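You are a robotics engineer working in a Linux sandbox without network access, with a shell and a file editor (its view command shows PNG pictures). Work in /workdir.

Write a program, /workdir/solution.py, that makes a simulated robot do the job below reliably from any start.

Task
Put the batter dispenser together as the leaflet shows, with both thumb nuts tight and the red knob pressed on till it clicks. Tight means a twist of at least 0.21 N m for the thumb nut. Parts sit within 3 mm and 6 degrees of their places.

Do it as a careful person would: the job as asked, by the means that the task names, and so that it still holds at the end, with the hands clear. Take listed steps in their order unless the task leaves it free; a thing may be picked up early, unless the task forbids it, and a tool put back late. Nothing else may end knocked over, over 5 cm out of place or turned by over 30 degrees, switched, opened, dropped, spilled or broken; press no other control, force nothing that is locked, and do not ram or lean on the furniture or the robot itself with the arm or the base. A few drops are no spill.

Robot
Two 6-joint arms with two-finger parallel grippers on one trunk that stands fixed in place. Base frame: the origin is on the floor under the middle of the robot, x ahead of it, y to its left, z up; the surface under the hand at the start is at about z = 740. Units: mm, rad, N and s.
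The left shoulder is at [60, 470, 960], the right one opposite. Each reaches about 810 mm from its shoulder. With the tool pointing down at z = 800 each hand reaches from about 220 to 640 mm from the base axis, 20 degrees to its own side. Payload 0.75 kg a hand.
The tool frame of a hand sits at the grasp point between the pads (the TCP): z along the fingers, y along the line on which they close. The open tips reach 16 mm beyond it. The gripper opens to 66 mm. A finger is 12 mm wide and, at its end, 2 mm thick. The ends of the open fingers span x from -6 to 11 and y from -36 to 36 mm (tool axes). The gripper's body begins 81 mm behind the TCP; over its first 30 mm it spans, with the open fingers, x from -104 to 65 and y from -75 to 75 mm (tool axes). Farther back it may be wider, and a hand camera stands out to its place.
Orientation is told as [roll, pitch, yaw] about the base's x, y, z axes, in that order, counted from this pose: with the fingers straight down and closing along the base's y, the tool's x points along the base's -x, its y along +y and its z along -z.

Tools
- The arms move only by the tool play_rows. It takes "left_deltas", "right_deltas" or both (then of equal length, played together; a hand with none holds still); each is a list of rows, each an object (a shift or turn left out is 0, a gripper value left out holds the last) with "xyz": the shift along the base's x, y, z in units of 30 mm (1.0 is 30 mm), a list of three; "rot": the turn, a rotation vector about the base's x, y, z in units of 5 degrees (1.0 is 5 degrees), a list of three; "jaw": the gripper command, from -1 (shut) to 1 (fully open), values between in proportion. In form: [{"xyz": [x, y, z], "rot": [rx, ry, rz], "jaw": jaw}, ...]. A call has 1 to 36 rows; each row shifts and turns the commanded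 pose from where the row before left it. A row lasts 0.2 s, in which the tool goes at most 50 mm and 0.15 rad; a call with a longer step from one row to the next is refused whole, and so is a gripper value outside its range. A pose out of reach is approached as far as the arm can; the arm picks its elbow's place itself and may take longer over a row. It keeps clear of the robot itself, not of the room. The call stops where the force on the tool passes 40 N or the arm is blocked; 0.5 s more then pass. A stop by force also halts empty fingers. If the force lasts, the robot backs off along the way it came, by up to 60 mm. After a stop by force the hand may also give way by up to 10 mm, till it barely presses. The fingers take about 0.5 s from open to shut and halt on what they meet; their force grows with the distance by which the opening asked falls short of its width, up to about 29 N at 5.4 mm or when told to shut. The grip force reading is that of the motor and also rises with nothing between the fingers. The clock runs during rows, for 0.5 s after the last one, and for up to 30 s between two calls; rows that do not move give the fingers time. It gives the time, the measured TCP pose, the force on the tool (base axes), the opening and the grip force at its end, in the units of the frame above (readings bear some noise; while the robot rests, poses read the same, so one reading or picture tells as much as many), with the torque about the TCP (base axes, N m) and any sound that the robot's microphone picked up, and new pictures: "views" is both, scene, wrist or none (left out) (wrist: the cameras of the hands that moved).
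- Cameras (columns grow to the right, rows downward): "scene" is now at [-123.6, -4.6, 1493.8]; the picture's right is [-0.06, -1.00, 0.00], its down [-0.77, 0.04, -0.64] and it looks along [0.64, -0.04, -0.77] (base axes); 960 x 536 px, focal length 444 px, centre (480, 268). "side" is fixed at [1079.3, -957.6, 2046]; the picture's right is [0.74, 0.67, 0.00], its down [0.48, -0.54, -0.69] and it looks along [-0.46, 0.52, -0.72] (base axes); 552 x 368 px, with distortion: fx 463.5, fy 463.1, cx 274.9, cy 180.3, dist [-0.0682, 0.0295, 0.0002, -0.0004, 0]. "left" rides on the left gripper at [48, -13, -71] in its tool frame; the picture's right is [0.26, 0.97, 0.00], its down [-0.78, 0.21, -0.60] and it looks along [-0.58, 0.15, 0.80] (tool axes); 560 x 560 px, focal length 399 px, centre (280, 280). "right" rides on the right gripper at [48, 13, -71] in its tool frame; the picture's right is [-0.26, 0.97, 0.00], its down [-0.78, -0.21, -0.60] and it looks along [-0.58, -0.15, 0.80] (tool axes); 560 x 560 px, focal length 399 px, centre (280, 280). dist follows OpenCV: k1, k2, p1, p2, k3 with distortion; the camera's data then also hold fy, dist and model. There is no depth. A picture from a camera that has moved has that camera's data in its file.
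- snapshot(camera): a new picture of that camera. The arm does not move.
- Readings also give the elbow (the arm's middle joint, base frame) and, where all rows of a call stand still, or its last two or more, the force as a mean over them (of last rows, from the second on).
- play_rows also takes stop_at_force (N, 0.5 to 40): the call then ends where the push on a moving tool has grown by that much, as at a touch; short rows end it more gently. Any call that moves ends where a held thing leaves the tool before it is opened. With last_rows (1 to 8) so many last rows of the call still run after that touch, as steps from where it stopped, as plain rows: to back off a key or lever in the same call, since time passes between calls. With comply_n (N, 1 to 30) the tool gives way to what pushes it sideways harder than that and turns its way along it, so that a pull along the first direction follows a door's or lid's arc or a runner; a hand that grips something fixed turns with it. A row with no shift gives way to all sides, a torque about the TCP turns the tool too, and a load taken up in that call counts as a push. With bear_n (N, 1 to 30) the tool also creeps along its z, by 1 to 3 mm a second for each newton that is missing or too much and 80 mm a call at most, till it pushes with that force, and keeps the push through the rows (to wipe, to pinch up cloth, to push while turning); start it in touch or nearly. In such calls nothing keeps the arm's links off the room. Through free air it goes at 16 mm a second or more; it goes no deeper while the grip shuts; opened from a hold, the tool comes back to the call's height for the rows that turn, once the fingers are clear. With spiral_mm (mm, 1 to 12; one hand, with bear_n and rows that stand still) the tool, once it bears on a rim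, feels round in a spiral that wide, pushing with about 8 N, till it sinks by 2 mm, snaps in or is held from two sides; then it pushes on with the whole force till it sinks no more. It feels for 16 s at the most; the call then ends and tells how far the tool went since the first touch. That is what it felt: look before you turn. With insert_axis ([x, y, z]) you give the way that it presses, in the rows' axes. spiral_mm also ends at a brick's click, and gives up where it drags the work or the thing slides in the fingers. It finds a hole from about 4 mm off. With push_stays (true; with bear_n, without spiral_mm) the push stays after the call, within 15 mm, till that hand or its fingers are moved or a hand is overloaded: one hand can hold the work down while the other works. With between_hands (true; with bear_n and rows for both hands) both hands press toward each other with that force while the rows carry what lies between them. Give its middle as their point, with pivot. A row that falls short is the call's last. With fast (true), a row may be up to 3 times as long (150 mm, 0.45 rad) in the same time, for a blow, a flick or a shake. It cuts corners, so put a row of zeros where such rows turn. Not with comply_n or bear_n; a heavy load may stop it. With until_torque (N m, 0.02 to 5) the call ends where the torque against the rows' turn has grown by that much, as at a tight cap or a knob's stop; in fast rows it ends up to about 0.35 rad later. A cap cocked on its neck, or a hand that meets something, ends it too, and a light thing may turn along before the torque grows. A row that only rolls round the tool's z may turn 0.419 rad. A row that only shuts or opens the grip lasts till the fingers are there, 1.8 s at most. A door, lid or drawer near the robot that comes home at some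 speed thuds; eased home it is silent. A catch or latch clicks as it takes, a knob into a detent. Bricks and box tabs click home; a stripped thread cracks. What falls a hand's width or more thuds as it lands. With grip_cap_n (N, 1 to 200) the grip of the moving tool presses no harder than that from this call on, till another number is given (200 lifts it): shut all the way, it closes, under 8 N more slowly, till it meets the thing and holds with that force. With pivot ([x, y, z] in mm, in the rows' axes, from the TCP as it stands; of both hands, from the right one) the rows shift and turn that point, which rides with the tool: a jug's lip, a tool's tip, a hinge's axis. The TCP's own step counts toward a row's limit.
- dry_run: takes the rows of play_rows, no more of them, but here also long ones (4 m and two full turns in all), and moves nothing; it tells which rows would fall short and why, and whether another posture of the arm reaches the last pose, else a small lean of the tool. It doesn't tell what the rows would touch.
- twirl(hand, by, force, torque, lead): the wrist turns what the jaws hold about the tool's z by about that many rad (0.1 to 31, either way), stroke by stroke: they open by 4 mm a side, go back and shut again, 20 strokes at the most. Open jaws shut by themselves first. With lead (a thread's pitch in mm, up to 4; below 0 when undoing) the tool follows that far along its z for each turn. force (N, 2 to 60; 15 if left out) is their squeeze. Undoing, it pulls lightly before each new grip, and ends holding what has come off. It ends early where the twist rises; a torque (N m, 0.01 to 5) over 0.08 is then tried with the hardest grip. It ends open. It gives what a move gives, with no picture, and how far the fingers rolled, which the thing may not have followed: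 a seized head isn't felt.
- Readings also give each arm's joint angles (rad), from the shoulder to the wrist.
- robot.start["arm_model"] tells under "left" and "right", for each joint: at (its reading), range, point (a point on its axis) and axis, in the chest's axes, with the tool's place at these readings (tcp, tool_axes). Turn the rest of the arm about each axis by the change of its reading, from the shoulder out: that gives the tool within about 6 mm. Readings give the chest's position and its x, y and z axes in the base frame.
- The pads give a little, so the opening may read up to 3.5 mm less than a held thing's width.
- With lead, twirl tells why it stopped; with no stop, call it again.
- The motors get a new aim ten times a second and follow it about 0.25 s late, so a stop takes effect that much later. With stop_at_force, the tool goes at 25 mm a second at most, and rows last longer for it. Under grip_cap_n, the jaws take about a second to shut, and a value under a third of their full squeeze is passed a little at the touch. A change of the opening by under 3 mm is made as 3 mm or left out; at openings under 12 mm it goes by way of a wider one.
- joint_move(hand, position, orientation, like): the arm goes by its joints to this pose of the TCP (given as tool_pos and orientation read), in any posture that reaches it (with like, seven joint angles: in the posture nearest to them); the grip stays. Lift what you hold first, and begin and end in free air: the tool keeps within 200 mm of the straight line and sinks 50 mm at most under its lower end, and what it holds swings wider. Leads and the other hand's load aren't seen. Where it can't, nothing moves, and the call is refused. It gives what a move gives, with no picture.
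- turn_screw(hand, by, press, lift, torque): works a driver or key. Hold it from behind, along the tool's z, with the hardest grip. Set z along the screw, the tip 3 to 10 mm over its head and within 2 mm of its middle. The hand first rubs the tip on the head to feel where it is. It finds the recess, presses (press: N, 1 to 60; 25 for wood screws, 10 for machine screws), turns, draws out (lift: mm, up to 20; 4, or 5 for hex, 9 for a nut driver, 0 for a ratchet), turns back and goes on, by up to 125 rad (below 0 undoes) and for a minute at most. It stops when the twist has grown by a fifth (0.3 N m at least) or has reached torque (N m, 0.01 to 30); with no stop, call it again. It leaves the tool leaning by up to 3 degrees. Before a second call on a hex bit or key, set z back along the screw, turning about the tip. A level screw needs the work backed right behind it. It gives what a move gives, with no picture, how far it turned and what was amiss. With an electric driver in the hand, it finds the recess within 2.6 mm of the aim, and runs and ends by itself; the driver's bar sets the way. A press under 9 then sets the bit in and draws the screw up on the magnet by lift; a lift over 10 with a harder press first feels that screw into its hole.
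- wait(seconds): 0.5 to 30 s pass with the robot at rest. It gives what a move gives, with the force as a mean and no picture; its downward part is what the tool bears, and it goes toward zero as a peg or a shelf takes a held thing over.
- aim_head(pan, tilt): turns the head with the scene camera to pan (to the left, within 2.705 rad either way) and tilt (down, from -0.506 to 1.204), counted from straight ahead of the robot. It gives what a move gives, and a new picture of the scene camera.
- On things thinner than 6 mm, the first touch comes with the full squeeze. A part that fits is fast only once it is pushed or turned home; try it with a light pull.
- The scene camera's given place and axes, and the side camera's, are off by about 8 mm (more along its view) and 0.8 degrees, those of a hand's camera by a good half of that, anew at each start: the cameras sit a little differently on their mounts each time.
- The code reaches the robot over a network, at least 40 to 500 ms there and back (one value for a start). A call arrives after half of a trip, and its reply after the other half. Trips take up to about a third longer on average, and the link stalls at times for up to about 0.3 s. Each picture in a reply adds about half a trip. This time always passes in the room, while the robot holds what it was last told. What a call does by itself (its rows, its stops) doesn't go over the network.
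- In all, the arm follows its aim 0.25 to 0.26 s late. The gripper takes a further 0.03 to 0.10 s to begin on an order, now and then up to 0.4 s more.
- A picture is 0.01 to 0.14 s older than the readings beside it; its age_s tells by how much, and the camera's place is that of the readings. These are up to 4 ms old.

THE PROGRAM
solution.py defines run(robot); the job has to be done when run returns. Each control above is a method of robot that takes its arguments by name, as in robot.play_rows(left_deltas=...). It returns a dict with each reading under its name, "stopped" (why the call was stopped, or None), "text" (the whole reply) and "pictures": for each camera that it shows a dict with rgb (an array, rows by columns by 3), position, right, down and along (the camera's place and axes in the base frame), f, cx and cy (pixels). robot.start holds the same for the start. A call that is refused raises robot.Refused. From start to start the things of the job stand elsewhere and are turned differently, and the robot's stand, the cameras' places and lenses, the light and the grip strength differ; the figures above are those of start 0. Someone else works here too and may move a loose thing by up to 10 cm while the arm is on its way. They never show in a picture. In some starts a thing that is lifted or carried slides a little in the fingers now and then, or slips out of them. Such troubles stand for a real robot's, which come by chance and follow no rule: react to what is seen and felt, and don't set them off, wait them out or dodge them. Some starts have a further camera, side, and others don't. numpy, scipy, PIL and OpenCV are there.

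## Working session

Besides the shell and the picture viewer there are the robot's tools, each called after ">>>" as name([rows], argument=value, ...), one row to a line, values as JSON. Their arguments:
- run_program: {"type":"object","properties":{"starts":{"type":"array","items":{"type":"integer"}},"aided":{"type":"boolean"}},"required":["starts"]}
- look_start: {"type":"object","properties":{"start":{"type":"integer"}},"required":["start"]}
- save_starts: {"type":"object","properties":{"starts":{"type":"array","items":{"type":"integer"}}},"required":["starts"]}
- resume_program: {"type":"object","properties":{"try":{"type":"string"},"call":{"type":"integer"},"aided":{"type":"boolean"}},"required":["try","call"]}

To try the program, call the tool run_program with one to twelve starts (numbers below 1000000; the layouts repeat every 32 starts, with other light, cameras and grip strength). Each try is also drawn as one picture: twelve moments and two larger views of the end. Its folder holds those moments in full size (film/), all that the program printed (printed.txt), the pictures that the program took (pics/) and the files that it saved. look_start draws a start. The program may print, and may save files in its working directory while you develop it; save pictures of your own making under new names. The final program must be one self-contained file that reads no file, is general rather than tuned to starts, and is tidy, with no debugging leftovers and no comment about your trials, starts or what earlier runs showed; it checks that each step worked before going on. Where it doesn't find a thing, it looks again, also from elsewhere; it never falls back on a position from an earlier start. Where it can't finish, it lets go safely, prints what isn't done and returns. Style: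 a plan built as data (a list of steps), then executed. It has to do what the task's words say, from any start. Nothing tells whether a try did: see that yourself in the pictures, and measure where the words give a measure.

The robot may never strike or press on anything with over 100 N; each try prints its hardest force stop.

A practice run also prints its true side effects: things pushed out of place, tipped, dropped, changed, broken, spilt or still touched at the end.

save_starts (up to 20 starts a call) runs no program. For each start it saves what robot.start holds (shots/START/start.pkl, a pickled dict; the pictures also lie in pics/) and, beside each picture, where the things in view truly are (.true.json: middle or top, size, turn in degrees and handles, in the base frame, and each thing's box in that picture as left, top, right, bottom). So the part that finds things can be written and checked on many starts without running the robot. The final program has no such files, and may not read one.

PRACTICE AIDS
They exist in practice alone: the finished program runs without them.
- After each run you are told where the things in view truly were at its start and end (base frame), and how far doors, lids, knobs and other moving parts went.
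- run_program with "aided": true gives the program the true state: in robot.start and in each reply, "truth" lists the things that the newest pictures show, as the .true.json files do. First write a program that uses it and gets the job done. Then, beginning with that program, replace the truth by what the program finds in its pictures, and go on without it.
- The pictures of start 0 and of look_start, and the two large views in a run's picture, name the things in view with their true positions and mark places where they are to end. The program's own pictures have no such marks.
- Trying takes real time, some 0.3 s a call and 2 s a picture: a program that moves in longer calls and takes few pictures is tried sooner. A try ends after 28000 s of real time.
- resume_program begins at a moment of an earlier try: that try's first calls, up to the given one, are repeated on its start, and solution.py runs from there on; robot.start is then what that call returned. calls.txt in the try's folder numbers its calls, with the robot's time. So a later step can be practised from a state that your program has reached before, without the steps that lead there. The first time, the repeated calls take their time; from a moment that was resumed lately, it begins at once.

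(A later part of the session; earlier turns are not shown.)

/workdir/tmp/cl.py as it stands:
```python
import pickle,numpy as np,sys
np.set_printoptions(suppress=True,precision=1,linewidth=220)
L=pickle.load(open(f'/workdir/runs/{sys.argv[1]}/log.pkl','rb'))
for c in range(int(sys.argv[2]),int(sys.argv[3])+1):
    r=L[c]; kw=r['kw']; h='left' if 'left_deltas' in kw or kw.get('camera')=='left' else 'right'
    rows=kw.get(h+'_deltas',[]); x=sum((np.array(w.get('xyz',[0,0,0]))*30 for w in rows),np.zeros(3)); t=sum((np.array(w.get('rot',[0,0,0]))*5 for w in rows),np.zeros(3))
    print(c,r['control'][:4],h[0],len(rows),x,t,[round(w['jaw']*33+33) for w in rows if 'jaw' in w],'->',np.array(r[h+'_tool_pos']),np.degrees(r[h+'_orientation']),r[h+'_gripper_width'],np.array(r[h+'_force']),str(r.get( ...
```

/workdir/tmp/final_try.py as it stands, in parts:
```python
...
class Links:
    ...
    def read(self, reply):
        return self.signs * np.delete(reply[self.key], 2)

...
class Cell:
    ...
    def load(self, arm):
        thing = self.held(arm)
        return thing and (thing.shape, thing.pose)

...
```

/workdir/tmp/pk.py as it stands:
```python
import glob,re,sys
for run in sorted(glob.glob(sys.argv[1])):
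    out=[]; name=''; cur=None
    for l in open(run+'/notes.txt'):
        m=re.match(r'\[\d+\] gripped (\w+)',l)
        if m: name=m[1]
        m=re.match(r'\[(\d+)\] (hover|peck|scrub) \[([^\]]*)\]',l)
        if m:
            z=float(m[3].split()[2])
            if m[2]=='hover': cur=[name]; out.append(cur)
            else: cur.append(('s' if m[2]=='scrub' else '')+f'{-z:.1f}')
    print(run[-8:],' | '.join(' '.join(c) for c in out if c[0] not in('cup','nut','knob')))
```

>>> run_program(starts=[142,82,54,90,87,91,44,62,33,64,67,121], aided=true)

```text
start 142: the program ran to its end; ended at 2495 s after 904 calls; force stops 0; side effects: none; picture: runs/036_start142/film.png
truly, at the start (base frame, mm): dispenser base middle [512.0, 87.0, 759.0], turned -138.0 degrees; drip catcher middle [395.0, 301.0, 761.0], turned -101.0 degrees; square post middle [580.0, -95.0, 829.0], turned -90.0 degrees; square post middle [580.0, -170.0, 829.0], turned -90.0 degrees; batter funnel middle [555.0, 331.0, 800.0], turned -99.0 degrees; valve rod middle [485.0, -170.0, 815.0], turned -90.0 degrees; coil spring middle [525.0, -214.0, 763.0], turned 78.0 degrees; portion ring middle [518.0, -42.0, 754.0], turned 169.0 degrees; bridge bar middle [332.0, 68.0, 750.0], turned -90.0 degrees; thumb nut middle [331.0, 296.0, 756.0], turned -99.0 degrees; thumb nut middle [422.0, 228.0, 756.0], turned -25.0 degrees; lift knob middle [302.0, -121.0, 751.0], turned -11.0 degrees; batter dispenser leaflet middle [741.0, 84.0, 873.0], turned -90.0 degrees
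truly, at the end (base frame, mm): dispenser base middle [512.0, 87.0, 759.0], turned -138.0 degrees; drip catcher middle [513.0, 86.0, 767.0], turned -44.0 degrees; square post middle [570.0, 139.0, 835.0], turned -50.0 degrees; square post middle [453.0, 35.0, 835.0], turned -140.0 degrees; batter funnel middle [511.0, 87.0, 846.0], turned -138.0 degrees; portion ring middle [510.0, 86.0, 877.0], turned -149.0 degrees; bridge bar middle [512.0, 87.0, 903.0], turned 41.0 degrees; thumb nut middle [453.0, 35.0, 915.0], turned 126.0 degrees; thumb nut middle [570.0, 139.0, 915.0], turned -151.0 degrees; lift knob middle [512.0, 87.0, 930.0], turned -13.0 degrees; upper globe half middle [560.0, 505.0, 785.0], turned -90.0 degrees; hand wheel middle [360.0, 730.0, 765.0], turned -90.0 degrees
The dispenser is put together.
calls 904 cpu 330 MB 445 heard ['snap']

start 82: the program ran to its end; ended at 2197 s after 768 calls; force stops 0; side effects: none; picture: runs/036_start82/film.png
truly, at the start (base frame, mm): dispenser base middle [403.0, 22.0, 759.0], turned -88.0 degrees; drip catcher middle [263.0, 335.0, 757.0], turned 35.0 degrees; square post middle [530.0, -145.0, 829.0], turned -90.0 degrees; square post middle [530.0, -220.0, 829.0], turned -90.0 degrees; batter funnel middle [505.0, 235.0, 800.0], turned -90.0 degrees; valve rod middle [435.0, -220.0, 815.0], turned -90.0 degrees; coil spring middle [532.0, 99.0, 755.0], turned 176.0 degrees; portion ring middle [642.0, -257.0, 749.0], turned -33.0 degrees; bridge bar middle [287.0, 20.0, 753.0], turned -81.0 degrees; thumb nut middle [383.0, 181.0, 756.0], turned -63.0 degrees; thumb nut middle [247.0, 251.0, 748.0], turned -119.0 degrees; lift knob middle [277.0, -167.0, 759.0], turned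 73.0 degrees; number ball middle [315.0, 415.0, 762.0], turned -90.0 degrees; number ball middle [370.0, 443.0, 762.0], turned -90.0 degrees; upper globe half middle [510.0, 455.0, 785.0], turned -90.0 degrees; number ball middle [315.0, 470.0, 762.0], turned -90.0 degrees
truly, at the end (base frame, mm): dispenser base middle [403.0, 22.0, 759.0], turned -88.0 degrees; drip catcher middle [403.0, 22.0, 767.0], turned -83.0 degrees; square post middle [400.0, 100.0, 835.0], turned 1.0 degrees; square post middle [406.0, -56.0, 835.0], turned 0.0 degrees; batter funnel middle [402.0, 23.0, 846.0], turned -88.0 degrees; valve rod middle [402.0, 23.0, 863.0], turned -87.0 degrees; coil spring middle [402.0, 22.0, 883.0], turned -176.0 degrees; portion ring middle [400.0, 22.0, 877.0], turned -1.0 degrees; bridge bar middle [403.0, 23.0, 903.0], turned -88.0 degrees; thumb nut middle [406.0, -56.0, 915.0], turned -90.0 degrees; thumb nut middle [400.0, 100.0, 915.0], turned 67.0 degrees; lift knob middle [402.0, 23.0, 930.0], turned 15.0 degrees; number ball middle [315.0, 415.0, 762.0], turned -90.0 degrees; number ball middle [315.0, 470.0, 762.0], turned -90.0 degrees; number ball middle [370.0, 443.0, 762.0], turned -90.0 degrees; number ball middle [370.0, 498.0, 762.0], turned -90.0 degrees
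The dispenser is put together.
calls 768 cpu 280 MB 460 heard ['snap']

start 54: the program ran to its end; ended at 2240 s after 804 calls; force stops 0; side effects: none; picture: runs/036_start54/film.png
truly, at the start (base frame, mm): dispenser base middle [413.0, 16.0, 759.0], turned -84.0 degrees; drip catcher middle [377.0, 356.0, 753.0], turned -17.0 degrees; square post middle [530.0, -145.0, 829.0], turned -90.0 degrees; square post middle [530.0, -220.0, 829.0], turned -90.0 degrees; batter funnel middle [505.0, 235.0, 800.0], turned -90.0 degrees; valve rod middle [435.0, -220.0, 815.0], turned -90.0 degrees; coil spring middle [556.0, 52.0, 755.0], turned 100.0 degrees; portion ring middle [251.0, -183.0, 749.0], turned -35.0 degrees; bridge bar middle [292.0, 19.0, 754.0], turned -88.0 degrees; thumb nut middle [396.0, 207.0, 756.0], turned -46.0 degrees; thumb nut middle [333.0, 204.0, 756.0], turned -120.0 degrees; lift knob middle [421.0, -273.0, 757.0], turned 12.0 degrees; number ball middle [315.0, 415.0, 762.0], turned -90.0 degrees; number ball middle [370.0, 442.0, 762.0], turned -90.0 degrees; number ball middle [315.0, 470.0, 762.0], turned -90.0 degrees; batter dispenser leaflet middle [691.0, 25.0, 873.0], turned -90.0 degrees
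truly, at the end (base frame, mm): dispenser base middle [413.0, 16.0, 759.0], turned -84.0 degrees; drip catcher middle [414.0, 15.0, 767.0], turned -101.0 degrees; square post middle [405.0, 93.0, 835.0], turned 5.0 degrees; square post middle [422.0, -61.0, 835.0], turned 6.0 degrees; batter funnel middle [414.0, 17.0, 846.0], turned -83.0 degrees; valve rod middle [414.0, 17.0, 863.0], turned -97.0 degrees; coil spring middle [415.0, 17.0, 883.0], turned 124.0 degrees; portion ring middle [415.0, 18.0, 877.0], turned -132.0 degrees; bridge bar middle [414.0, 16.0, 903.0], turned -84.0 degrees; thumb nut middle [422.0, -60.0, 915.0], turned -12.0 degrees; thumb nut middle [406.0, 93.0, 915.0], turned 172.0 degrees; lift knob middle [414.0, 17.0, 930.0], turned 156.0 degrees; number ball middle [315.0, 415.0, 762.0], turned -90.0 degrees; number ball middle [315.0, 470.0, 762.0], turned -90.0 degrees; number ball middle [370.0, 442.0, 762.0], turned -90.0 degrees; number ball middle [370.0, 497.0, 762.0], turned -90.0 degrees
The dispenser is put together.
calls 804 cpu 298 MB 504 heard ['snap']

start 90: the program ran to its end; ended at 2365 s after 838 calls; force stops 0; side effects: none; picture: runs/036_start90/film.png
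truly, at the start (base frame, mm): dispenser base middle [426.0, -27.0, 759.0], turned -98.0 degrees; drip catcher middle [346.0, 285.0, 757.0], turned 86.0 degrees; square post middle [480.0, -195.0, 829.0], turned -90.0 degrees; square post middle [480.0, -270.0, 829.0], turned -90.0 degrees; batter funnel middle [455.0, 185.0, 800.0], turned -90.0 degrees; valve rod middle [385.0, -270.0, 815.0], turned -90.0 degrees; coil spring middle [318.0, -250.0, 763.0], turned 2.0 degrees; portion ring middle [332.0, 112.0, 757.0], turned 150.0 degrees; bridge bar middle [302.0, -21.0, 744.0], turned -81.0 degrees; thumb nut middle [303.0, 215.0, 756.0], turned 174.0 degrees; thumb nut middle [386.0, -225.0, 756.0], turned -3.0 degrees; lift knob middle [218.0, -324.0, 756.0], turned -45.0 degrees; batter dispenser leaflet middle [639.0, -45.0, 873.0], turned -90.0 degrees; number ball middle [265.0, 365.0, 762.0], turned -90.0 degrees
truly, at the end (base frame, mm): dispenser base middle [426.0, -27.0, 759.0], turned -98.0 degrees; drip catcher middle [426.0, -28.0, 767.0], turned -41.0 degrees; square post middle [437.0, 50.0, 835.0], turned -9.0 degrees; square post middle [415.0, -104.0, 835.0], turned -9.0 degrees; batter funnel middle [427.0, -27.0, 846.0], turned -98.0 degrees; valve rod middle [427.0, -27.0, 863.0], turned -94.0 degrees; portion ring middle [428.0, -25.0, 877.0], turned 116.0 degrees; bridge bar middle [426.0, -27.0, 903.0], turned -98.0 degrees; thumb nut middle [437.0, 49.0, 915.0], turned 127.0 degrees; thumb nut middle [415.0, -104.0, 915.0], turned -4.0 degrees; lift knob middle [427.0, -27.0, 930.0], turned 100.0 degrees; number ball middle [265.0, 420.0, 762.0], turned -90.0 degrees; number ball middle [320.0, 392.0, 762.0], turned -90.0 degrees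; number ball middle [320.0, 447.0, 762.0], turned -90.0 degrees; number ball middle [265.0, 365.0, 762.0], turned -90.0 degrees; number ball middle [265.0, 475.0, 762.0], turned -90.0 degrees
The dispenser is put together.
calls 838 cpu 312 MB 525 heard ['snap']

start 87: the program ran to its end; ended at 2264 s after 791 calls; force stops 0; side effects: none; picture: runs/036_start87/film.png
truly, at the start (base frame, mm): dispenser base middle [436.0, -134.0, 759.0], turned -71.0 degrees; drip catcher middle [388.0, 182.0, 758.0], turned 86.0 degrees; square post middle [530.0, -295.0, 829.0], turned -90.0 degrees; square post middle [530.0, -370.0, 829.0], turned -90.0 degrees; batter funnel middle [505.0, 85.0, 800.0], turned -90.0 degrees; valve rod middle [435.0, -370.0, 815.0], turned -90.0 degrees; coil spring middle [487.0, -287.0, 763.0], turned 170.0 degrees; portion ring middle [572.0, -403.0, 757.0], turned -159.0 degrees; bridge bar middle [303.0, -117.0, 754.0], turned -89.0 degrees; thumb nut middle [255.0, -9.0, 748.0], turned -96.0 degrees; thumb nut middle [355.0, 56.0, 756.0], turned -7.0 degrees; lift knob middle [401.0, -298.0, 759.0], turned -95.0 degrees; batter dispenser leaflet middle [688.0, -136.0, 873.0], turned -90.0 degrees; upper globe half middle [510.0, 305.0, 785.0], turned -90.0 degrees
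truly, at the end (base frame, mm): dispenser base middle [435.0, -134.0, 759.0], turned -71.0 degrees; drip catcher middle [435.0, -134.0, 767.0], turned -30.0 degrees; square post middle [411.0, -60.0, 835.0], turned -73.0 degrees; square post middle [461.0, -207.0, 835.0], turned -72.0 degrees; batter funnel middle [436.0, -134.0, 846.0], turned -71.0 degrees; valve rod middle [437.0, -133.0, 863.0], turned -71.0 degrees; portion ring middle [436.0, -132.0, 877.0], turned -96.0 degrees; bridge bar middle [437.0, -134.0, 903.0], turned -71.0 degrees; thumb nut middle [461.0, -207.0, 915.0], turned -134.0 degrees; thumb nut middle [411.0, -60.0, 915.0], turned -104.0 degrees; lift knob middle [437.0, -133.0, 930.0], turned -74.0 degrees; hand wheel middle [310.0, 530.0, 765.0], turned -90.0 degrees; draw globe base middle [440.0, 530.0, 752.0], turned -90.0 degrees; upper globe half middle [510.0, 305.0, 785.0], turned -90.0 degrees; forked upright middle [395.0, 720.0, 807.0], turned -90.0 degrees; forked upright middle [395.0, 785.0, 807.0], turned -90.0 degrees
The dispenser is put together.
calls 791 cpu 312 MB 466 heard ['snap']

start 91: the program ran to its end; ended at 2595 s after 959 calls; force stops 0; side effects: none; picture: runs/036_start91/film.png
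truly, at the start (base frame, mm): dispenser base middle [473.0, -10.0, 759.0], turned -178.0 degrees; drip catcher middle [394.0, 313.0, 757.0], turned 19.0 degrees; square post middle [530.0, -195.0, 829.0], turned -90.0 degrees; square post middle [530.0, -270.0, 829.0], turned -90.0 degrees; batter funnel middle [505.0, 185.0, 800.0], turned -90.0 degrees; valve rod middle [435.0, -270.0, 815.0], turned -90.0 degrees; coil spring middle [352.0, -327.0, 755.0], turned -90.0 degrees; portion ring middle [277.0, -172.0, 757.0], turned -154.0 degrees; bridge bar middle [324.0, -25.0, 754.0], turned -85.0 degrees; thumb nut middle [377.0, 217.0, 756.0], turned -155.0 degrees; thumb nut middle [259.0, 17.0, 748.0], turned -25.0 degrees; lift knob middle [345.0, -208.0, 759.0], turned 44.0 degrees; batter dispenser leaflet middle [691.0, -25.0, 873.0], turned -90.0 degrees; number ball middle [315.0, 365.0, 762.0], turned -90.0 degrees; number ball middle [370.0, 392.0, 762.0], turned -90.0 degrees
truly, at the end (base frame, mm): dispenser base middle [473.0, -10.0, 759.0], turned -178.0 degrees; drip catcher middle [472.0, -11.0, 767.0], turned 65.0 degrees; square post middle [551.0, -7.0, 835.0], turned -89.0 degrees; square post middle [395.0, -13.0, 835.0], turned 0.0 degrees; batter funnel middle [472.0, -10.0, 846.0], turned 2.0 degrees; valve rod middle [472.0, -10.0, 863.0], turned -101.0 degrees; coil spring middle [472.0, -10.0, 883.0], turned 44.0 degrees; portion ring middle [472.0, -11.0, 877.0], turned -73.0 degrees; bridge bar middle [472.0, -10.0, 903.0], turned -178.0 degrees; thumb nut middle [551.0, -7.0, 915.0], turned 78.0 degrees; thumb nut middle [395.0, -13.0, 915.0], turned 177.0 degrees; lift knob middle [472.0, -10.0, 930.0], turned 121.0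 degrees; number ball middle [315.0, 365.0, 762.0], turned -90.0 degrees; number ball middle [370.0, 392.0, 762.0], turned -90.0 degrees; upper globe half middle [510.0, 405.0, 785.0], turned -90.0 degrees; hand wheel middle [310.0, 630.0, 765.0], turned -90.0 degrees
The dispenser is put together.
calls 959 cpu 322 MB 418 heard ['snap']

start 44: the program ran to its end; ended at 895 s after 304 calls; force stops 0; side effects: none; picture: runs/036_start44/film.png
truly, at the start (base frame, mm): dispenser base middle [498.0, -37.0, 759.0], turned -88.0 degrees; drip catcher middle [309.0, 159.0, 758.0], turned -4.0 degrees; square post middle [580.0, -195.0, 829.0], turned -90.0 degrees; square post middle [580.0, -270.0, 829.0], turned -90.0 degrees; batter funnel middle [514.0, 240.0, 800.0], turned 1.0 degrees; valve rod middle [485.0, -270.0, 815.0], turned -90.0 degrees; coil spring middle [304.0, -114.0, 755.0], turned -52.0 degrees; portion ring middle [426.0, 111.0, 757.0], turned 17.0 degrees; bridge bar middle [365.0, -19.0, 754.0], turned -89.0 degrees; thumb nut middle [323.0, 299.0, 748.0], turned -62.0 degrees; thumb nut middle [597.0, -14.0, 748.0], turned -135.0 degrees; lift knob middle [384.0, -202.0, 759.0], turned 5.0 degrees; number ball middle [365.0, 365.0, 762.0], turned -90.0 degrees; batter dispenser leaflet middle [742.0, -36.0, 873.0], turned -91.0 degrees
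truly, at the end (base frame, mm): dispenser base middle [498.0, -37.0, 759.0], turned -88.0 degrees; drip catcher middle [499.0, -38.0, 767.0], turned 115.0 degrees; square post middle [495.0, 41.0, 835.0], turned 2.0 degrees; square post middle [501.0, -115.0, 835.0], turned -88.0 degrees; batter funnel middle [498.0, -38.0, 846.0], turned -88.0 degrees; valve rod middle [498.0, -39.0, 863.0], turned -103.0 degrees; coil spring middle [304.0, -114.0, 755.0], turned -52.0 degrees; portion ring middle [426.0, 111.0, 757.0], turned 17.0 degrees; bridge bar middle [365.0, -19.0, 754.0], turned -89.0 degrees; thumb nut middle [323.0, 299.0, 748.0], turned -62.0 degrees; thumb nut middle [444.0, -189.0, 756.0], turned 120.0 degrees; lift knob middle [384.0, -202.0, 759.0], turned 5.0 degrees; number ball middle [365.0, 420.0, 762.0], turned -90.0 degrees; number ball middle [365.0, 365.0, 762.0], turned -90.0 degrees; number ball middle [365.0, 475.0, 762.0], turned -90.0 degrees; hand wheel middle [360.0, 630.0, 765.0], turned -90.0 degrees
Trying to tip the rod: the left arm has no free way.
Trying to tip the rod: the left arm has no free way.
Trying to tip the rod: the left arm has no free way.
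Trying to tip the rod: the left arm has no free way.
Trying to tip the rod: the left arm has no free way.
Trying to tip the rod: the left arm has no free way.
Not done: tip the rod; put the spring on the rod; put the red ring on the rod; lay the bar over the rod and the studs; set the first thumb nut on; tighten the first thumb nut; set the second thumb nut on; tighten the second thumb nut; set the red knob on the rod; press the knob till it clicks.
calls 304 cpu 226 MB 471 heard []

start 62: the program ran to its end; ended at 2510 s after 820 calls; force stops 0; side effects: none; picture: runs/036_start62/film.png
truly, at the start (base frame, mm): dispenser base middle [458.0, -90.0, 759.0], turned -139.0 degrees; drip catcher middle [403.0, 110.0, 761.0], turned 16.0 degrees; square post middle [530.0, -245.0, 829.0], turned -90.0 degrees; square post middle [530.0, -320.0, 829.0], turned -90.0 degrees; batter funnel middle [505.0, 135.0, 800.0], turned -90.0 degrees; valve rod middle [435.0, -320.0, 815.0], turned -90.0 degrees; coil spring middle [324.0, 42.0, 755.0], turned 70.0 degrees; portion ring middle [263.0, -77.0, 749.0], turned -174.0 degrees; bridge bar middle [310.0, -75.0, 754.0], turned -90.0 degrees; thumb nut middle [289.0, 234.0, 754.0], turned -4.0 degrees; thumb nut middle [265.0, 92.0, 751.0], turned -111.0 degrees; lift knob middle [490.0, -293.0, 759.0], turned -84.0 degrees; number ball middle [315.0, 315.0, 762.0], turned -90.0 degrees; number ball middle [370.0, 342.0, 762.0], turned -90.0 degrees; number ball middle [315.0, 370.0, 762.0], turned -90.0 degrees; batter dispenser leaflet middle [691.0, -122.0, 873.0], turned -90.0 degrees
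truly, at the end (base frame, mm): dispenser base middle [458.0, -90.0, 759.0], turned -139.0 degrees; drip catcher middle [459.0, -89.0, 767.0], turned 41.0 degrees; square post middle [517.0, -39.0, 835.0], turned -50.0 degrees; square post middle [399.0, -141.0, 835.0], turned -51.0 degrees; batter funnel middle [457.0, -91.0, 846.0], turned -139.0 degrees; valve rod middle [457.0, -91.0, 863.0], turned -75.0 degrees; coil spring middle [456.0, -90.0, 883.0], turned 1.0 degrees; portion ring middle [456.0, -89.0, 877.0], turned 142.0 degrees; bridge bar middle [458.0, -91.0, 903.0], turned -139.0 degrees; thumb nut middle [517.0, -39.0, 915.0], turned -99.0 degrees; thumb nut middle [399.0, -141.0, 915.0], turned -16.0 degrees; lift knob middle [457.0, -91.0, 930.0], turned -58.0 degrees; number ball middle [315.0, 425.0, 762.0], turned -90.0 degrees; number ball middle [315.0, 370.0, 762.0], turned -90.0 degrees; number ball middle [370.0, 397.0, 762.0], turned -90.0 degrees; number ball middle [315.0, 315.0, 762.0], turned -90.0 degrees
The dispenser is put together.
calls 820 cpu 295 MB 502 heard ['snap']

start 33: the program ran to its end; ended at 2717 s after 833 calls; force stops 0; side effects: none; picture: runs/036_start33/film.png
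truly, at the start (base frame, mm): dispenser base middle [423.0, -20.0, 759.0], turned -87.0 degrees; drip catcher middle [309.0, 282.0, 758.0], turned 114.0 degrees; square post middle [530.0, -195.0, 829.0], turned -90.0 degrees; square post middle [530.0, -270.0, 829.0], turned -90.0 degrees; batter funnel middle [505.0, 185.0, 800.0], turned -90.0 degrees; valve rod middle [435.0, -270.0, 815.0], turned -90.0 degrees; coil spring middle [456.0, -226.0, 763.0], turned -14.0 degrees; portion ring middle [540.0, -151.0, 757.0], turned -80.0 degrees; bridge bar middle [311.0, -28.0, 754.0], turned -92.0 degrees; thumb nut middle [255.0, -57.0, 748.0], turned -75.0 degrees; thumb nut middle [335.0, 147.0, 756.0], turned 78.0 degrees; lift knob middle [254.0, -176.0, 751.0], turned 4.0 degrees
truly, at the end (base frame, mm): dispenser base middle [423.0, -20.0, 759.0], turned -88.0 degrees; drip catcher middle [424.0, -22.0, 767.0], turned -39.0 degrees; square post middle [420.0, 57.0, 835.0], turned 2.0 degrees; square post middle [427.0, -98.0, 835.0], turned -89.0 degrees; batter funnel middle [424.0, -20.0, 846.0], turned -88.0 degrees; valve rod middle [423.0, -20.0, 863.0], turned -76.0 degrees; portion ring middle [422.0, -19.0, 877.0], turned -74.0 degrees; bridge bar middle [423.0, -20.0, 903.0], turned -88.0 degrees; thumb nut middle [426.0, -98.0, 915.0], turned -118.0 degrees; thumb nut middle [420.0, 57.0, 915.0], turned 26.0 degrees; lift knob middle [423.0, -20.0, 930.0], turned -113.0 degrees; number ball middle [315.0, 420.0, 762.0], turned -90.0 degrees; number ball middle [315.0, 365.0, 762.0], turned -90.0 degrees; number ball middle [315.0, 475.0, 762.0], turned -90.0 degrees; number ball middle [370.0, 393.0, 762.0], turned -90.0 degrees; number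 ball middle [370.0, 448.0, 762.0], turned -90.0 degrees
Trying to set the first thumb nut on: the nut is no longer where it was.
The dispenser is put together.
calls 833 cpu 334 MB 531 heard ['snap']

start 64: the program ran to its end; ended at 2676 s after 901 calls; force stops 0; side effects: none; picture: runs/036_start64/film.png
truly, at the start (base frame, mm): dispenser base middle [470.0, -31.0, 759.0], turned 127.0 degrees; drip catcher middle [387.0, 275.0, 759.0], turned -148.0 degrees; square post middle [530.0, -195.0, 829.0], turned -90.0 degrees; square post middle [530.0, -270.0, 829.0], turned -90.0 degrees; batter funnel middle [505.0, 185.0, 800.0], turned -90.0 degrees; valve rod middle [435.0, -270.0, 815.0], turned -90.0 degrees; coil spring middle [271.0, -338.0, 747.0], turned 139.0 degrees; portion ring middle [457.0, -326.0, 753.0], turned -40.0 degrees; bridge bar middle [335.0, -17.0, 751.0], turned -90.0 degrees; thumb nut middle [271.0, 40.0, 748.0], turned -58.0 degrees; thumb nut middle [400.0, 150.0, 756.0], turned 156.0 degrees; lift knob middle [263.0, -66.0, 751.0], turned 173.0 degrees; batter dispenser leaflet middle [691.0, -25.0, 873.0], turned -90.0 degrees
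truly, at the end (base frame, mm): dispenser base middle [470.0, -31.0, 759.0], turned 127.0 degrees; drip catcher middle [471.0, -33.0, 767.0], turned 101.0 degrees; square post middle [423.0, 31.0, 835.0], turned -54.0 degrees; square post middle [517.0, -93.0, 835.0], turned -54.0 degrees; batter funnel middle [471.0, -32.0, 846.0], turned -52.0 degrees; valve rod middle [471.0, -31.0, 863.0], turned -33.0 degrees; coil spring middle [471.0, -32.0, 883.0], turned 112.0 degrees; portion ring middle [470.0, -33.0, 877.0], turned 96.0 degrees; bridge bar middle [470.0, -31.0, 903.0], turned -52.0 degrees; thumb nut middle [517.0, -93.0, 915.0], turned -130.0 degrees; thumb nut middle [423.0, 31.0, 915.0], turned 78.0 degrees; lift knob middle [471.0, -31.0, 930.0], turned 90.0 degrees; number ball middle [315.0, 475.0, 762.0], turned -90.0 degrees; upper globe half middle [510.0, 405.0, 785.0], turned -90.0 degrees; hand wheel middle [310.0, 630.0, 765.0], turned -90.0 degrees; draw globe base middle [440.0, 630.0, 752.0], turned -90.0 degrees
Trying to set the red knob on the rod: the knob is no longer where it was.
The dispenser is put together.
calls 901 cpu 320 MB 507 heard ['snap']

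start 67: the program ran to its end; ended at 2348 s after 787 calls; force stops 0; side effects: none; picture: runs/036_start67/film.png
truly, at the start (base frame, mm): dispenser base middle [504.0, 14.0, 759.0], turned -88.0 degrees; drip catcher middle [388.0, 251.0, 761.0], turned 40.0 degrees; square post middle [580.0, -145.0, 829.0], turned -90.0 degrees; square post middle [580.0, -220.0, 829.0], turned -90.0 degrees; batter funnel middle [555.0, 235.0, 800.0], turned -90.0 degrees; valve rod middle [485.0, -220.0, 815.0], turned -90.0 degrees; coil spring middle [536.0, -290.0, 755.0], turned 170.0 degrees; portion ring middle [315.0, -23.0, 749.0], turned 81.0 degrees; bridge bar middle [360.0, 25.0, 754.0], turned -90.0 degrees; thumb nut middle [305.0, 88.0, 748.0], turned 104.0 degrees; thumb nut middle [303.0, 36.0, 748.0], turned -98.0 degrees; lift knob middle [536.0, -173.0, 759.0], turned 94.0 degrees; batter dispenser leaflet middle [741.0, 25.0, 873.0], turned -90.0 degrees
truly, at the end (base frame, mm): dispenser base middle [504.0, 14.0, 759.0], turned -88.0 degrees; drip catcher middle [505.0, 13.0, 767.0], turned -49.0 degrees; square post middle [502.0, 92.0, 835.0], turned 0.0 degrees; square post middle [507.0, -64.0, 835.0], turned -90.0 degrees; batter funnel middle [505.0, 14.0, 846.0], turned -88.0 degrees; valve rod middle [505.0, 14.0, 863.0], turned -29.0 degrees; coil spring middle [505.0, 14.0, 883.0], turned -108.0 degrees; portion ring middle [504.0, 14.0, 877.0], turned 53.0 degrees; bridge bar middle [505.0, 15.0, 903.0], turned -89.0 degrees; thumb nut middle [502.0, 92.0, 915.0], turned 91.0 degrees; thumb nut middle [507.0, -64.0, 915.0], turned -149.0 degrees; lift knob middle [505.0, 14.0, 930.0], turned 52.0 degrees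; number ball middle [365.0, 470.0, 762.0], turned -90.0 degrees; number ball middle [365.0, 525.0, 762.0], turned -90.0 degrees; number ball middle [420.0, 498.0, 762.0], turned -90.0 degrees; upper globe half middle [560.0, 455.0, 785.0], turned -90.0 degrees
The dispenser is put together.
calls 787 cpu 276 MB 492 heard ['snap']

start 121: the program ran to its end; ended at 2513 s after 899 calls; force stops 0; side effects: none; picture: runs/036_start121/film.png
truly, at the start (base frame, mm): dispenser base middle [440.0, 25.0, 759.0], turned -90.0 degrees; drip catcher middle [341.0, 212.0, 761.0], turned 97.0 degrees; square post middle [530.0, -145.0, 829.0], turned -90.0 degrees; square post middle [530.0, -220.0, 829.0], turned -90.0 degrees; batter funnel middle [505.0, 235.0, 800.0], turned -90.0 degrees; valve rod middle [435.0, -220.0, 815.0], turned -90.0 degrees; coil spring middle [253.0, -167.0, 747.0], turned -89.0 degrees; portion ring middle [537.0, -3.0, 749.0], turned 31.0 degrees; bridge bar middle [335.0, 18.0, 752.0], turned -93.0 degrees; thumb nut middle [314.0, 359.0, 748.0], turned -12.0 degrees; thumb nut middle [261.0, -20.0, 748.0], turned 167.0 degrees; lift knob middle [361.0, -130.0, 759.0], turned 64.0 degrees; number ball middle [315.0, 415.0, 762.0], turned -90.0 degrees; number ball middle [370.0, 442.0, 762.0], turned -90.0 degrees; number ball middle [315.0, 470.0, 762.0], turned -90.0 degrees
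truly, at the end (base frame, mm): dispenser base middle [440.0, 25.0, 759.0], turned -90.0 degrees; drip catcher middle [441.0, 24.0, 767.0], turned 65.0 degrees; square post middle [440.0, 103.0, 835.0], turned -2.0 degrees; square post middle [440.0, -53.0, 835.0], turned -2.0 degrees; batter funnel middle [440.0, 24.0, 846.0], turned -90.0 degrees; valve rod middle [440.0, 24.0, 863.0], turned -28.0 degrees; coil spring middle [441.0, 23.0, 883.0], turned -62.0 degrees; portion ring middle [441.0, 23.0, 877.0], turned 17.0 degrees; bridge bar middle [440.0, 24.0, 903.0], turned -90.0 degrees; thumb nut middle [440.0, 103.0, 915.0], turned 164.0 degrees; thumb nut middle [440.0, -53.0, 915.0], turned 177.0 degrees; lift knob middle [440.0, 24.0, 930.0], turned 122.0 degrees; number ball middle [315.0, 415.0, 762.0], turned -90.0 degrees; number ball middle [315.0, 470.0, 762.0], turned -90.0 degrees; number ball middle [370.0, 442.0, 762.0], turned -90.0 degrees; number ball middle [370.0, 497.0, 762.0], turned -90.0 degrees
Trying to set the cup in the low ring: the cup is no longer where it was.
The dispenser is put together.
calls 899 cpu 343 MB 446 heard ['snap']
```

```bash
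cd /workdir; for s in 54 62 44; do echo == $s; grep -n "TRUE\|straighten\|tip the rod\|STOPPED" runs/036_start$s/notes.txt | cut -c1-150 | head -8; done; grep -A14 "DONE tip" runs/036_start62/notes.txt | cut -c1-130; python3 tmp/pk.py 'runs/036_*'
```

```text
== 54
238:[305]    TRUE valve rod [414.0, 16.0, 863.0] -98.0 0 [796.0, 930.0]
239:[305] DONE tip the rod
== 62
275:[333]    TRUE valve rod [458.0, -90.0, 863.0] -72.0 0 [796.0, 930.0]
276:[333] DONE tip the rod
== 44
[333] DONE tip the rod
[333] carry bar right 1.09 [-16.   0.  17.] 0.0
[336] refit bar 2.0 [ 0.49  0.18 -0.7   0.02  0.09  0.03] 0.92 231
[339] gripped bar 25.3 [ 0.34  0.22  0.42  0.08 -0.06  0.27]
[341] refit bar 1.0 [-0.08 -0.4   0.65 -0.41 -0.18  0.11] 0.88 173
[349]    agree right [-1.04 -0.09  0.23] 0.81 188
[349]    agree left [ 0.2  -1.14  0.64] 0.78 156
[349]    agree left [-0.16 -2.27  0.78] 0.74 137
[349] refit base 1.0 [ 0.   -0.02 -0.02  0.01  0.   -0.05] 0.78 285
[349] refit rod 1.0 [-0.13  0.19  0.15 -0.17  0.16  0.  ] 0.62 153
[349] refit bar 1.0 [-0.16 -1.6   0.6   0.12 -0.03  0.23] 0.85 645
[349]   lined [ 0.2  -0.12  0.62  0.21  0.25 -0.  ] [-0.75 -1.64 -0.85  0.1  -0.01  0.17]
[354] hover [ 0.71 -1.55  2.48 -0.14  0.08 -0.24]
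[355] peck [-0.02 -0.62 -5.99 -0.22  0.17  0.15] [-8.3 -9.5 -4. ]
[356] peck [  1.23   0.57 -10.43   0.21  -0.29   0.14] [10.5 10.   2.5]
start121 post 10.4 12.9 | post 6.9 8.9 | funnel 4.7 9.9 | rod 4.7 10.4 | spring 5.1 11.0 | ring 4.4 10.6 | ring -0.2 s-0.3 | ring 0.5 s-0.0 | ring 5.6 10.3 | bar 4.8 11.2 | bar 5.9 10.4
start142 post -2.0 s-2.0 | post 4.3 7.3 | post 2.8 11.3 | funnel 4.7 6.2 | rod 1.2 s1.6 10.0 | spring 5.7 10.4 | ring 4.5 11.8 | ring 4.8 12.3 | bar 2.7 10.8 | bar 6.5 10.7
_start33 post 3.4 8.3 | post 4.8 10.5 | funnel 0.7 s-1.6 | funnel 2.8 9.7 | rod 6.5 13.9 | spring 5.0 10.1 | ring 5.1 11.4 | ring -0.6 s5.7 10.7 | bar 5.3 12.6 | bar 4.3 8.6
_start44 post -2.0 s-0.6 | post 1.9 9.3 | post 4.4 10.6 | funnel 5.2 10.9 | rod 5.6 13.5
_start54 post 7.7 10.1 | post -1.0 s5.2 11.8 | funnel 6.2 9.2 | rod 6.4 10.2 | spring 5.3 11.6 | ring 3.8 8.5 | ring 0.4 s3.8 9.8 | bar 4.4 10.7 | bar 4.5 11.5
_start62 post 4.7 8.8 | post 4.2 11.6 | funnel 6.4 15.4 | rod 4.5 8.8 | spring 4.8 10.9 | ring 4.0 10.9 | ring 5.7 11.4 | bar 6.0 10.4 | bar 2.6 10.6
_start64 post 0.5 s-1.0 | post 2.4 9.8 | post 6.5 11.4 | funnel 8.1 11.7 | rod 5.1 12.3 | spring 3.7 10.9 | ring 7.5 11.1 | ring -1.2 s-1.1 | ring -0.1 s4.4 10.3 | bar -0.1 s2.0 10.7 | bar 3.4 9.2
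_start67 post 2.4 9.0 | post -0.5 s3.6 10.7 | funnel 5.3 9.2 | rod 6.8 8.8 | spring 6.2 10.5 | ring 4.6 9.2 | ring -0.5 s1.8 10.1 | bar 5.4 15.6 | bar 3.4 8.9
_start82 post 5.9 13.1 | post 6.3 12.5 | funnel 4.0 11.0 | rod 6.4 11.8 | spring 3.9 10.1 | ring 5.4 10.2 | ring 5.7 12.0 | bar 6.4 9.1 | bar 5.2 8.1
_start87 post 4.9 10.5 | post 5.4 9.8 | funnel 6.4 16.4 | rod 6.8 11.1 | spring 4.7 11.6 | ring 4.1 11.2 | ring 4.2 10.3 | bar 6.6 12.1 | bar 3.5 10.1
_start90 post 6.3 10.5 | post 5.3 9.7 | funnel 1.2 s2.2 10.1 | rod 9.1 12.8 | spring 8.1 12.2 | ring 7.7 11.8 | ring 7.0 10.7 | bar 3.5 10.6 | bar 0.3 s0.5 | bar 3.8 10.2
_start91 post 8.8 13.6 | post -0.6 s5.6 10.3 | funnel 5.7 12.7 | rod 8.4 13.3 | spring 7.2 10.4 | ring 7.4 12.4 | ring -0.8 s-1.5 | ring 4.0 10.4 | bar 6.8 9.4 | bar 3.7 10.9
```

```bash
cd /workdir; python3 - <<E
import pickle,numpy as np
L=pickle.load(open('/workdir/runs/035_start50/log.pkl','rb')); last=None
for i in range(290,450):
    r=L[i]
    if r['control']=='snapshot':
        t=[(t['centre'],t['tilt'],t['foot_top_z']) for t in r.get('truth',[]) if 'valve' in t['name']][:1]
        if t and t!=last: print(i,t); last=t
E
python3 tmp/cl.py 036_start62 326 333 | cut -c1-170; grep -n "" runs/035_start50/notes.txt | sed -n '261,300p' | grep -v "agree\|refit base\|maybe" | cut -c1-130
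```

```text
295 [([408.0, 16.0, 864.0], 7, [795.0, 933.0])]
298 [([409.0, 16.0, 864.0], 8, [795.0, 933.0])]
303 [([415.0, 8.0, 864.0], 14, [794.0, 934.0])]
308 [([415.0, 8.0, 865.0], 14, [795.0, 935.0])]
310 [([420.0, 2.0, 864.0], 21, [795.0, 934.0])]
314 [([421.0, 3.0, 865.0], 22, [796.0, 934.0])]
318 [([420.0, 3.0, 865.0], 23, [796.0, 934.0])]
366 [([413.0, 1.0, 861.0], 39, [797.0, 926.0])]
372 [([413.0, 1.0, 861.0], 38, [797.0, 926.0])]
377 [([423.0, 2.0, 864.0], 27, [795.0, 932.0])]
326 play r 9 [-3.9 19.2  1.7] [ 3.5 -4.5 -9.9] [0] -> [451.8 -70.9 962. ] [ -4.8 -17.1  31.9] 0.0 [10.  10.3  2.4] None 
327 play r 9 [ -0.    1.  -27.9] [-0.3  0.3  0.3] [] -> [450.2 -71.8 938.3] [ -5.1 -16.6  31.9] 0.0 [-8.2 -8.3 -3. ] None 
328 play r 5 [ 0.8 -0.4 -0.5] [ 0.1 -0.   0. ] [] -> [451.  -72.2 937.4] [ -5.  -16.6  31.9] 0.0 [-5.5 -6.5 -2.5] None 
329 play r 5 [-0.3  0.7  0.1] [ 0.1 -0.1  0.1] [] -> [451.4 -70.7 937.9] [ -4.8 -17.   32.1] 0.0 [-0.2 -1.  -1. ] None 
330 play r 23 [ 28.2 -48.7   1.9] [-0.4  0.1  0.1] [] -> [ 471.1 -109.8  936.4] [ -4.7 -16.2  33. ] 0.0 [-0.7  2.2 -2.1] None 
331 play r 10 [-0.4 -0.3 29.8] [ 0.2  0.1 -0.7] [] -> [ 479.5 -119.6  964.9] [ -4.9 -16.1  31.3] 0.0 [-1.4 -2.1 -3.2] None 
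332 play r 20 [-182.4 -302.9   51.4] [ -3.8   6.1 -15.6] [] -> [ 297.3 -420.8 1030.2] [ -5.6 -10.3  16.3] 0.0 [-2.3  0.6  0.2] None 
333 snap r 0 [0. 0. 0.] [0. 0. 0.] [] -> [ 297.3 -420.8 1030.2] [ -5.6 -10.3  16.3] 0.0 [-2.3  0.6  0.2] None 
261:[316] TROUBLE the spring did not reach its seat
265:[320] refit rod 1.0 [ 0.14 -0.55  0.21  0.69  0.29 -0.  ] 0.47 127
266:[320] refit spring 4.0 [ 0.42 -0.8   0.93  1.08 15.96 -0.57] 0.38 483
267:[320]   lined [ 0.02 -0.14  0.21  0.03  0.07  0.  ] [ 0.01 -0.91 -0.04  0.98  0.72 -0.52]
268:[322] TROUBLE the spring has shifted
269:[326] refit spring 4.0 [ -4.65   1.93   0.66  -1.43 -13.69   0.29] 0.58 122
272:[340] found spring 0.61 [ 320.58 -162.09  754.62 -136.41   88.74]
273:[340] sought spring [ 329.31 -167.47  759.49] 3 True
274:[340] carry spring right 9.45 [ 0.   12.02 10.64] 135.0
275:[343] refit spring 2.0 [ 1.2   0.48  0.39 -3.74 -3.52 -1.59] 0.65 311
276:[346] gripped spring 13.5 [-0.48  0.38  0.57 -0.01 -0.19  0.1 ]
277:[348] refit spring 1.7 [-0.26  0.33  0.06  0.26  3.9   0.3 ] 0.63 160
282:[355] refit rod 1.0 [ 0.03 -0.8   0.48  0.74 -0.01 -0.  ] 0.31 331
283:[355] refit spring 1.0 [-0.41 -0.05 -0.43 -0.28 -0.04 -0.26] 0.48 623
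284:[355]   lined [-0.27 -0.06 -0.03  0.06  0.14  0.  ] [ 0.13 -0.23 -0.05 -0.07  0.49 -0.1 ]
285:[360] hover [-0.48 -0.04  2.38  0.01  0.19  0.19]
286:[361] peck [ 1.03 -2.05 -2.34  0.31 -0.36 -0.18] [ 0.2 -3.4  0.3]
287:[362] peck [ 0.93  0.53 -5.18  0.27 -0.23  0.65] [1.2 2.  1.2]
292:[374] TROUBLE the base is not where it was
298:[392] refit rod 4.0 [ 6.69 -4.32  0.22  6.36  0.81  0.  ] 0.19 384
299:[392] refit spring 10.0 [ 12.29  -0.09  -6.62   0.61 -28.9    1.36] 0.7 667
300:[392]   lined [-0.09  0.06 -0.08  0.08 -0.3  -0.  ] [-0.67 -0.17 -0.32  0.48 -1.81  1.35]
```

```bash
cd /workdir; python3 - <<'E'
import glob,re
for run in sorted(glob.glob('runs/036_*')):
    N=open(run+'/notes.txt').read().split('\n'); cur=[]; out=[]
    for l in N:
        m=re.match(r'\[\d+\] turn (\S+) (\S+) (\S+) \[([^\]]*)\] ?(.*)',l)
        if m: cur.append((float(m[2]),float(m[3]),float(m[4].split()[2]),'T' if 'torque' in m[5] else 'L' if 'left' in m[5] else '-' if not m[5] else '?'))
        if 'DONE tighten' in l:
            out.append(f"{len(cur)}:{sum(c[0] for c in cur)/360:.1f}t "+' '.join(f"{c[0]:.0f}{c[3]}{abs(c[2]):.2f}" for c in cur[-5:])); cur=[]
    print(run[-8:],' || '.join(out))
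E
grep -h "turn " runs/036_start82/notes.txt | tail -4 | cut -c1-150; python3 - <<'E'
import pickle
L=pickle.load(open('/workdir/runs/036_start82/log.pkl','rb'))
r=[r for r in L if r.get('stopped') and 'torque' in r['stopped']][-1]; print(r['stopped']); print(r['kw'].get('until_torque'))
E
```

```text
start121 22:6.1t 119-0.08 19T0.01 7T0.06 3T0.19 3T0.02 || 22:6.1t 119-0.07 15T0.18 28T0.03 2T0.30 2T0.19
start142 29:6.9t 119-0.32 49T0.22 15T0.03 1T0.29 14T0.00 || 24:6.2t 28-0.12 2T0.31 24T0.20 2T0.27 1T0.17
_start33 22:6.3t 119-0.02 116T0.07 1T0.07 3T0.06 2T0.08 || 22:6.1t 120-0.08 18T0.24 11T0.12 3T0.30 1T0.08
_start44 
_start54 22:6.1t 120-0.06 11T0.11 26T0.06 3T0.15 2T0.11 || 22:6.0t 119-0.19 4T0.25 2T0.17 2T0.26 3T0.07
_start62 29:6.0t 106-0.02 49T0.02 6T0.11 9T0.15 3T0.01 || 22:6.1t 119-0.12 11T0.26 13T0.06 2T0.29 14T0.09
_start64 24:6.2t 1T0.02 6T0.09 29-0.23 2T0.09 5T0.05 || 24:6.2t 4T0.20 7T0.33 28-0.29 1T0.29 7T0.30
_start67 22:6.1t 120-0.00 11T0.06 1T0.02 13T0.06 1T0.00 || 24:6.1t 29-0.29 0T0.30 1T0.16 1T0.35 1T0.04
_start82 22:6.3t 120-0.07 97T0.17 13T0.08 3T0.31 13T0.10 || 24:6.2t 28-0.36 1T0.26 1T0.04 2T0.28 2T0.08
_start87 22:6.3t 120-0.02 93T0.17 17T0.01 2T0.15 2T0.00 || 22:6.1t 119-0.13 10T0.07 12T0.02 3T0.25 3T0.00
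_start90 22:6.1t 119-0.11 14T0.02 16T0.02 3T0.25 14T0.05 || 22:6.1t 119-0.10 9T0.13 14T0.16 2T0.26 11T0.03
_start91 52:6.1t 45-0.17 36T0.18 2T0.00 2T0.19 4T0.06 || 24:6.2t 1T0.17 2T0.26 29-0.19 4T0.37 5T0.08
[695] turn 26.8 1.34 0.14 [ 0.06 -0.27 -0.26] stopped in row 3 (right hand): the torque grew by the amount
[700] turn 26.8 0.9 0.25 [-0.4   0.3  -0.04] stopped in row 4 (right hand): the torque grew by the amount
[705] turn 26.8 1.69 0.14 [ 0.11 -0.22 -0.28] stopped in row 3 (right hand): the torque grew by the amount
[711] turn 26.8 1.73 0.25 [-0.27  0.14 -0.08] stopped in row 4 (right hand): the torque grew by the amount
stopped in row 4 (right hand): the torque grew by the amount asked; the commanded pose is now the measured one
0.25
```

```bash
cd /workdir; grep -l twirl runs/*/calls.txt | head; grep -l "TRUE thumb" runs/*/notes.txt runs/*/printed.txt 2>/dev/null | head; for f in $(grep -l "TRUE thumb" runs/*/notes.txt runs/*/printed.txt 2>/dev/null | tail -n 2); do echo $f; grep -h "TRUE thumb\|turn \|twirl" $f | tail -n 24 | cut -c1-150; done
```

```text
runs/032_start1/notes.txt
runs/032_start1/notes.txt
[851]    TRUE thumb nut [442.0, -91.0, 915.0] -92.0 0 [907.0, 924.0]
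[851]    TRUE thumb nut [419.0, 63.0, 915.0] 13.0 0 [907.0, 924.0]
[857]    TRUE thumb nut [442.0, -91.0, 915.0] -92.0 0 [907.0, 924.0]
[857]    TRUE thumb nut [420.0, 63.0, 915.0] 12.0 0 [907.0, 924.0]
[865]    TRUE thumb nut [444.0, -90.0, 915.0] -92.0 0 [907.0, 924.0]
[865]    TRUE thumb nut [419.0, 64.0, 915.0] 13.0 0 [907.0, 924.0]
[872]    TRUE thumb nut [443.0, -90.0, 915.0] -92.0 0 [907.0, 924.0]
[872]    TRUE thumb nut [419.0, 64.0, 915.0] 12.0 0 [907.0, 924.0]
[878]    TRUE thumb nut [443.0, -90.0, 915.0] -92.0 0 [907.0, 924.0]
[878]    TRUE thumb nut [419.0, 63.0, 915.0] 11.0 0 [907.0, 924.0]
[885]    TRUE thumb nut [442.0, -90.0, 915.0] -92.0 0 [907.0, 924.0]
[885]    TRUE thumb nut [418.0, 63.0, 915.0] 10.0 0 [907.0, 924.0]
[893]    TRUE thumb nut [445.0, -89.0, 915.0] -91.0 0 [907.0, 924.0]
[893]    TRUE thumb nut [419.0, 65.0, 915.0] 10.0 0 [907.0, 924.0]
[900]    TRUE thumb nut [458.0, -81.0, 915.0] -85.0 0 [907.0, 924.0]
[900]    TRUE thumb nut [418.0, 69.0, 915.0] 16.0 0 [907.0, 924.0]
[908]    TRUE thumb nut [458.0, -81.0, 915.0] -85.0 0 [907.0, 924.0]
[908]    TRUE thumb nut [417.0, 69.0, 915.0] 16.0 0 [907.0, 924.0]
[915]    TRUE thumb nut [457.0, -81.0, 915.0] -85.0 0 [907.0, 924.0]
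[915]    TRUE thumb nut [417.0, 69.0, 915.0] 16.0 0 [907.0, 924.0]
[921]    TRUE thumb nut [458.0, -81.0, 915.0] -85.0 0 [907.0, 924.0]
[921]    TRUE thumb nut [417.0, 69.0, 915.0] 16.0 0 [907.0, 924.0]
[926]    TRUE thumb nut [459.0, -81.0, 915.0] -85.0 0 [907.0, 924.0]
[926]    TRUE thumb nut [418.0, 69.0, 915.0] 16.0 0 [907.0, 924.0]
```

```bash
cd /workdir; grep -v "agree\|refit\|lined" runs/032_start1/notes.txt | tail -n 46 | grep -v "TRUE thumb nut \[41" | cut -c1-170; ls dev tmp/*.py | head -80 | tr '\n' ' '
```

```text
[851]    TRUE thumb nut [442.0, -91.0, 915.0] -92.0 0 [907.0, 924.0]
[855] TEST 0.4 False 58.93 [ 0.08 -0.19  0.17]  ['snap']
[857]    TRUE dispenser base [430.0, -14.0, 759.0] -82.0 0 [740.0, 778.0]
[857]    TRUE thumb nut [442.0, -91.0, 915.0] -92.0 0 [907.0, 924.0]
[857]    TRUE thumb nut [420.0, 63.0, 915.0] 12.0 0 [907.0, 924.0]
[863] TEST 0.45 False 59.45 [-0.01 -0.18  0.12]  ['snap']
[865]    TRUE dispenser base [431.0, -13.0, 759.0] -81.0 0 [740.0, 778.0]
[865]    TRUE thumb nut [444.0, -90.0, 915.0] -92.0 0 [907.0, 924.0]
[870] TEST 0.5 False 59.14 [0.16 0.11 0.09]  ['snap']
[872]    TRUE dispenser base [431.0, -13.0, 759.0] -81.0 0 [740.0, 778.0]
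[872]    TRUE thumb nut [443.0, -90.0, 915.0] -92.0 0 [907.0, 924.0]
[876] TEST 0.6 False 58.01 [-0.2  -0.06  0.22]  ['snap']
[878]    TRUE dispenser base [431.0, -13.0, 759.0] -81.0 0 [740.0, 778.0]
[878]    TRUE thumb nut [443.0, -90.0, 915.0] -92.0 0 [907.0, 924.0]
[883] TEST 0.7 False 58.12 [-0.05 -0.29  0.27]  ['snap']
[885]    TRUE dispenser base [431.0, -13.0, 759.0] -81.0 0 [740.0, 778.0]
[885]    TRUE thumb nut [442.0, -90.0, 915.0] -92.0 0 [907.0, 924.0]
[891] TEST 0.9 False 59.89 [0.18 0.08 0.03]  ['snap']
[893]    TRUE dispenser base [432.0, -12.0, 759.0] -80.0 0 [740.0, 778.0]
[893]    TRUE thumb nut [445.0, -89.0, 915.0] -91.0 0 [907.0, 924.0]
[898] TEST 0.1 True -59.11 [0.15 0.11 0.01] stopped in row 14 (left hand): the held thing left the tool; the comma ['snap']
[900]    TRUE dispenser base [438.0, -6.0, 759.0] -75.0 0 [740.0, 778.0]
[900]    TRUE thumb nut [458.0, -81.0, 915.0] -85.0 0 [907.0, 924.0]
[906] TEST 0.2 True -27.0 [0.23 0.08 0.  ] stopped in row 5 (left hand): the held thing left the tool; the comman ['snap']
[908]    TRUE dispenser base [438.0, -6.0, 759.0] -75.0 0 [740.0, 778.0]
[908]    TRUE thumb nut [458.0, -81.0, 915.0] -85.0 0 [907.0, 924.0]
[913] TEST 0.3 True -30.5 [0.2  0.05 0.  ] stopped in row 7 (left hand): the held thing left the tool; the comman ['snap']
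[915]    TRUE dispenser base [438.0, -6.0, 759.0] -75.0 0 [740.0, 778.0]
[915]    TRUE thumb nut [457.0, -81.0, 915.0] -85.0 0 [907.0, 924.0]
[919] TEST 0.4 True -25.61 [ 0.23  0.07 -0.02] stopped in row 6 (left hand): the held thing left the tool; the comman ['snap']
[921]    TRUE dispenser base [438.0, -6.0, 759.0] -75.0 0 [740.0, 778.0]
[921]    TRUE thumb nut [458.0, -81.0, 915.0] -85.0 0 [907.0, 924.0]
[924] TEST 0.6 True -17.58 [ 0.21  0.08 -0.02] stopped in row 5 (left hand): the held thing left the tool; the comman ['snap']
[926]    TRUE dispenser base [438.0, -6.0, 759.0] -75.0 0 [740.0, 778.0]
[926]    TRUE thumb nut [459.0, -81.0, 915.0] -85.0 0 [907.0, 924.0]
tmp/a.py tmp/a1.py tmp/a2.py tmp/b.py tmp/b2.py tmp/c1.py tmp/c2.py tmp/c3.py tmp/c4.py tmp/cams.py tmp/cl.py tmp/d0.py tmp/dr.py tmp/e.py tmp/e1.py tmp/e2.py tmp/e3.py tmp/e4.py tmp/e5.py tmp/ed.py tmp/f1.py tmp/f2.py tmp/f3.py tmp/f4.py tmp/f5.py tmp/final_try.py tmp/fing.py tmp/g1.py tmp/g2.py tmp/g3.py tmp/j.py tmp/j1.py tmp/j2.py tmp/j3.py tmp/j4.py tmp/k1.py tmp/k2.py tmp/k3.py tmp/k4.py tmp/k5.py tmp/lg.py tmp/mont.py tmp/ov.py tmp/p1.py tmp/pk.py tmp/q1.py tmp/rb.py tmp/rs.py tmp/rs2.py tmp/s1.py tmp/s2.py tmp/s3.py tmp/s4.py tmp/s5.py tmp/s6.py tmp/s7.py tmp/s8.py tmp/see.py tmp/sfm1.py tmp/show.py tmp/sp.py tmp/sp2.py tmp/sp3.py tmp/sp4.py tmp/sp5.py tmp/st.py tmp/sv.py tmp/tab.py tmp/tab2.py tmp/tab3.py tmp/tab4.py tmp/v1.py tmp/v2.py tmp/x1.py  dev: arm0.py arm1.py basic.py cases.py 
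```

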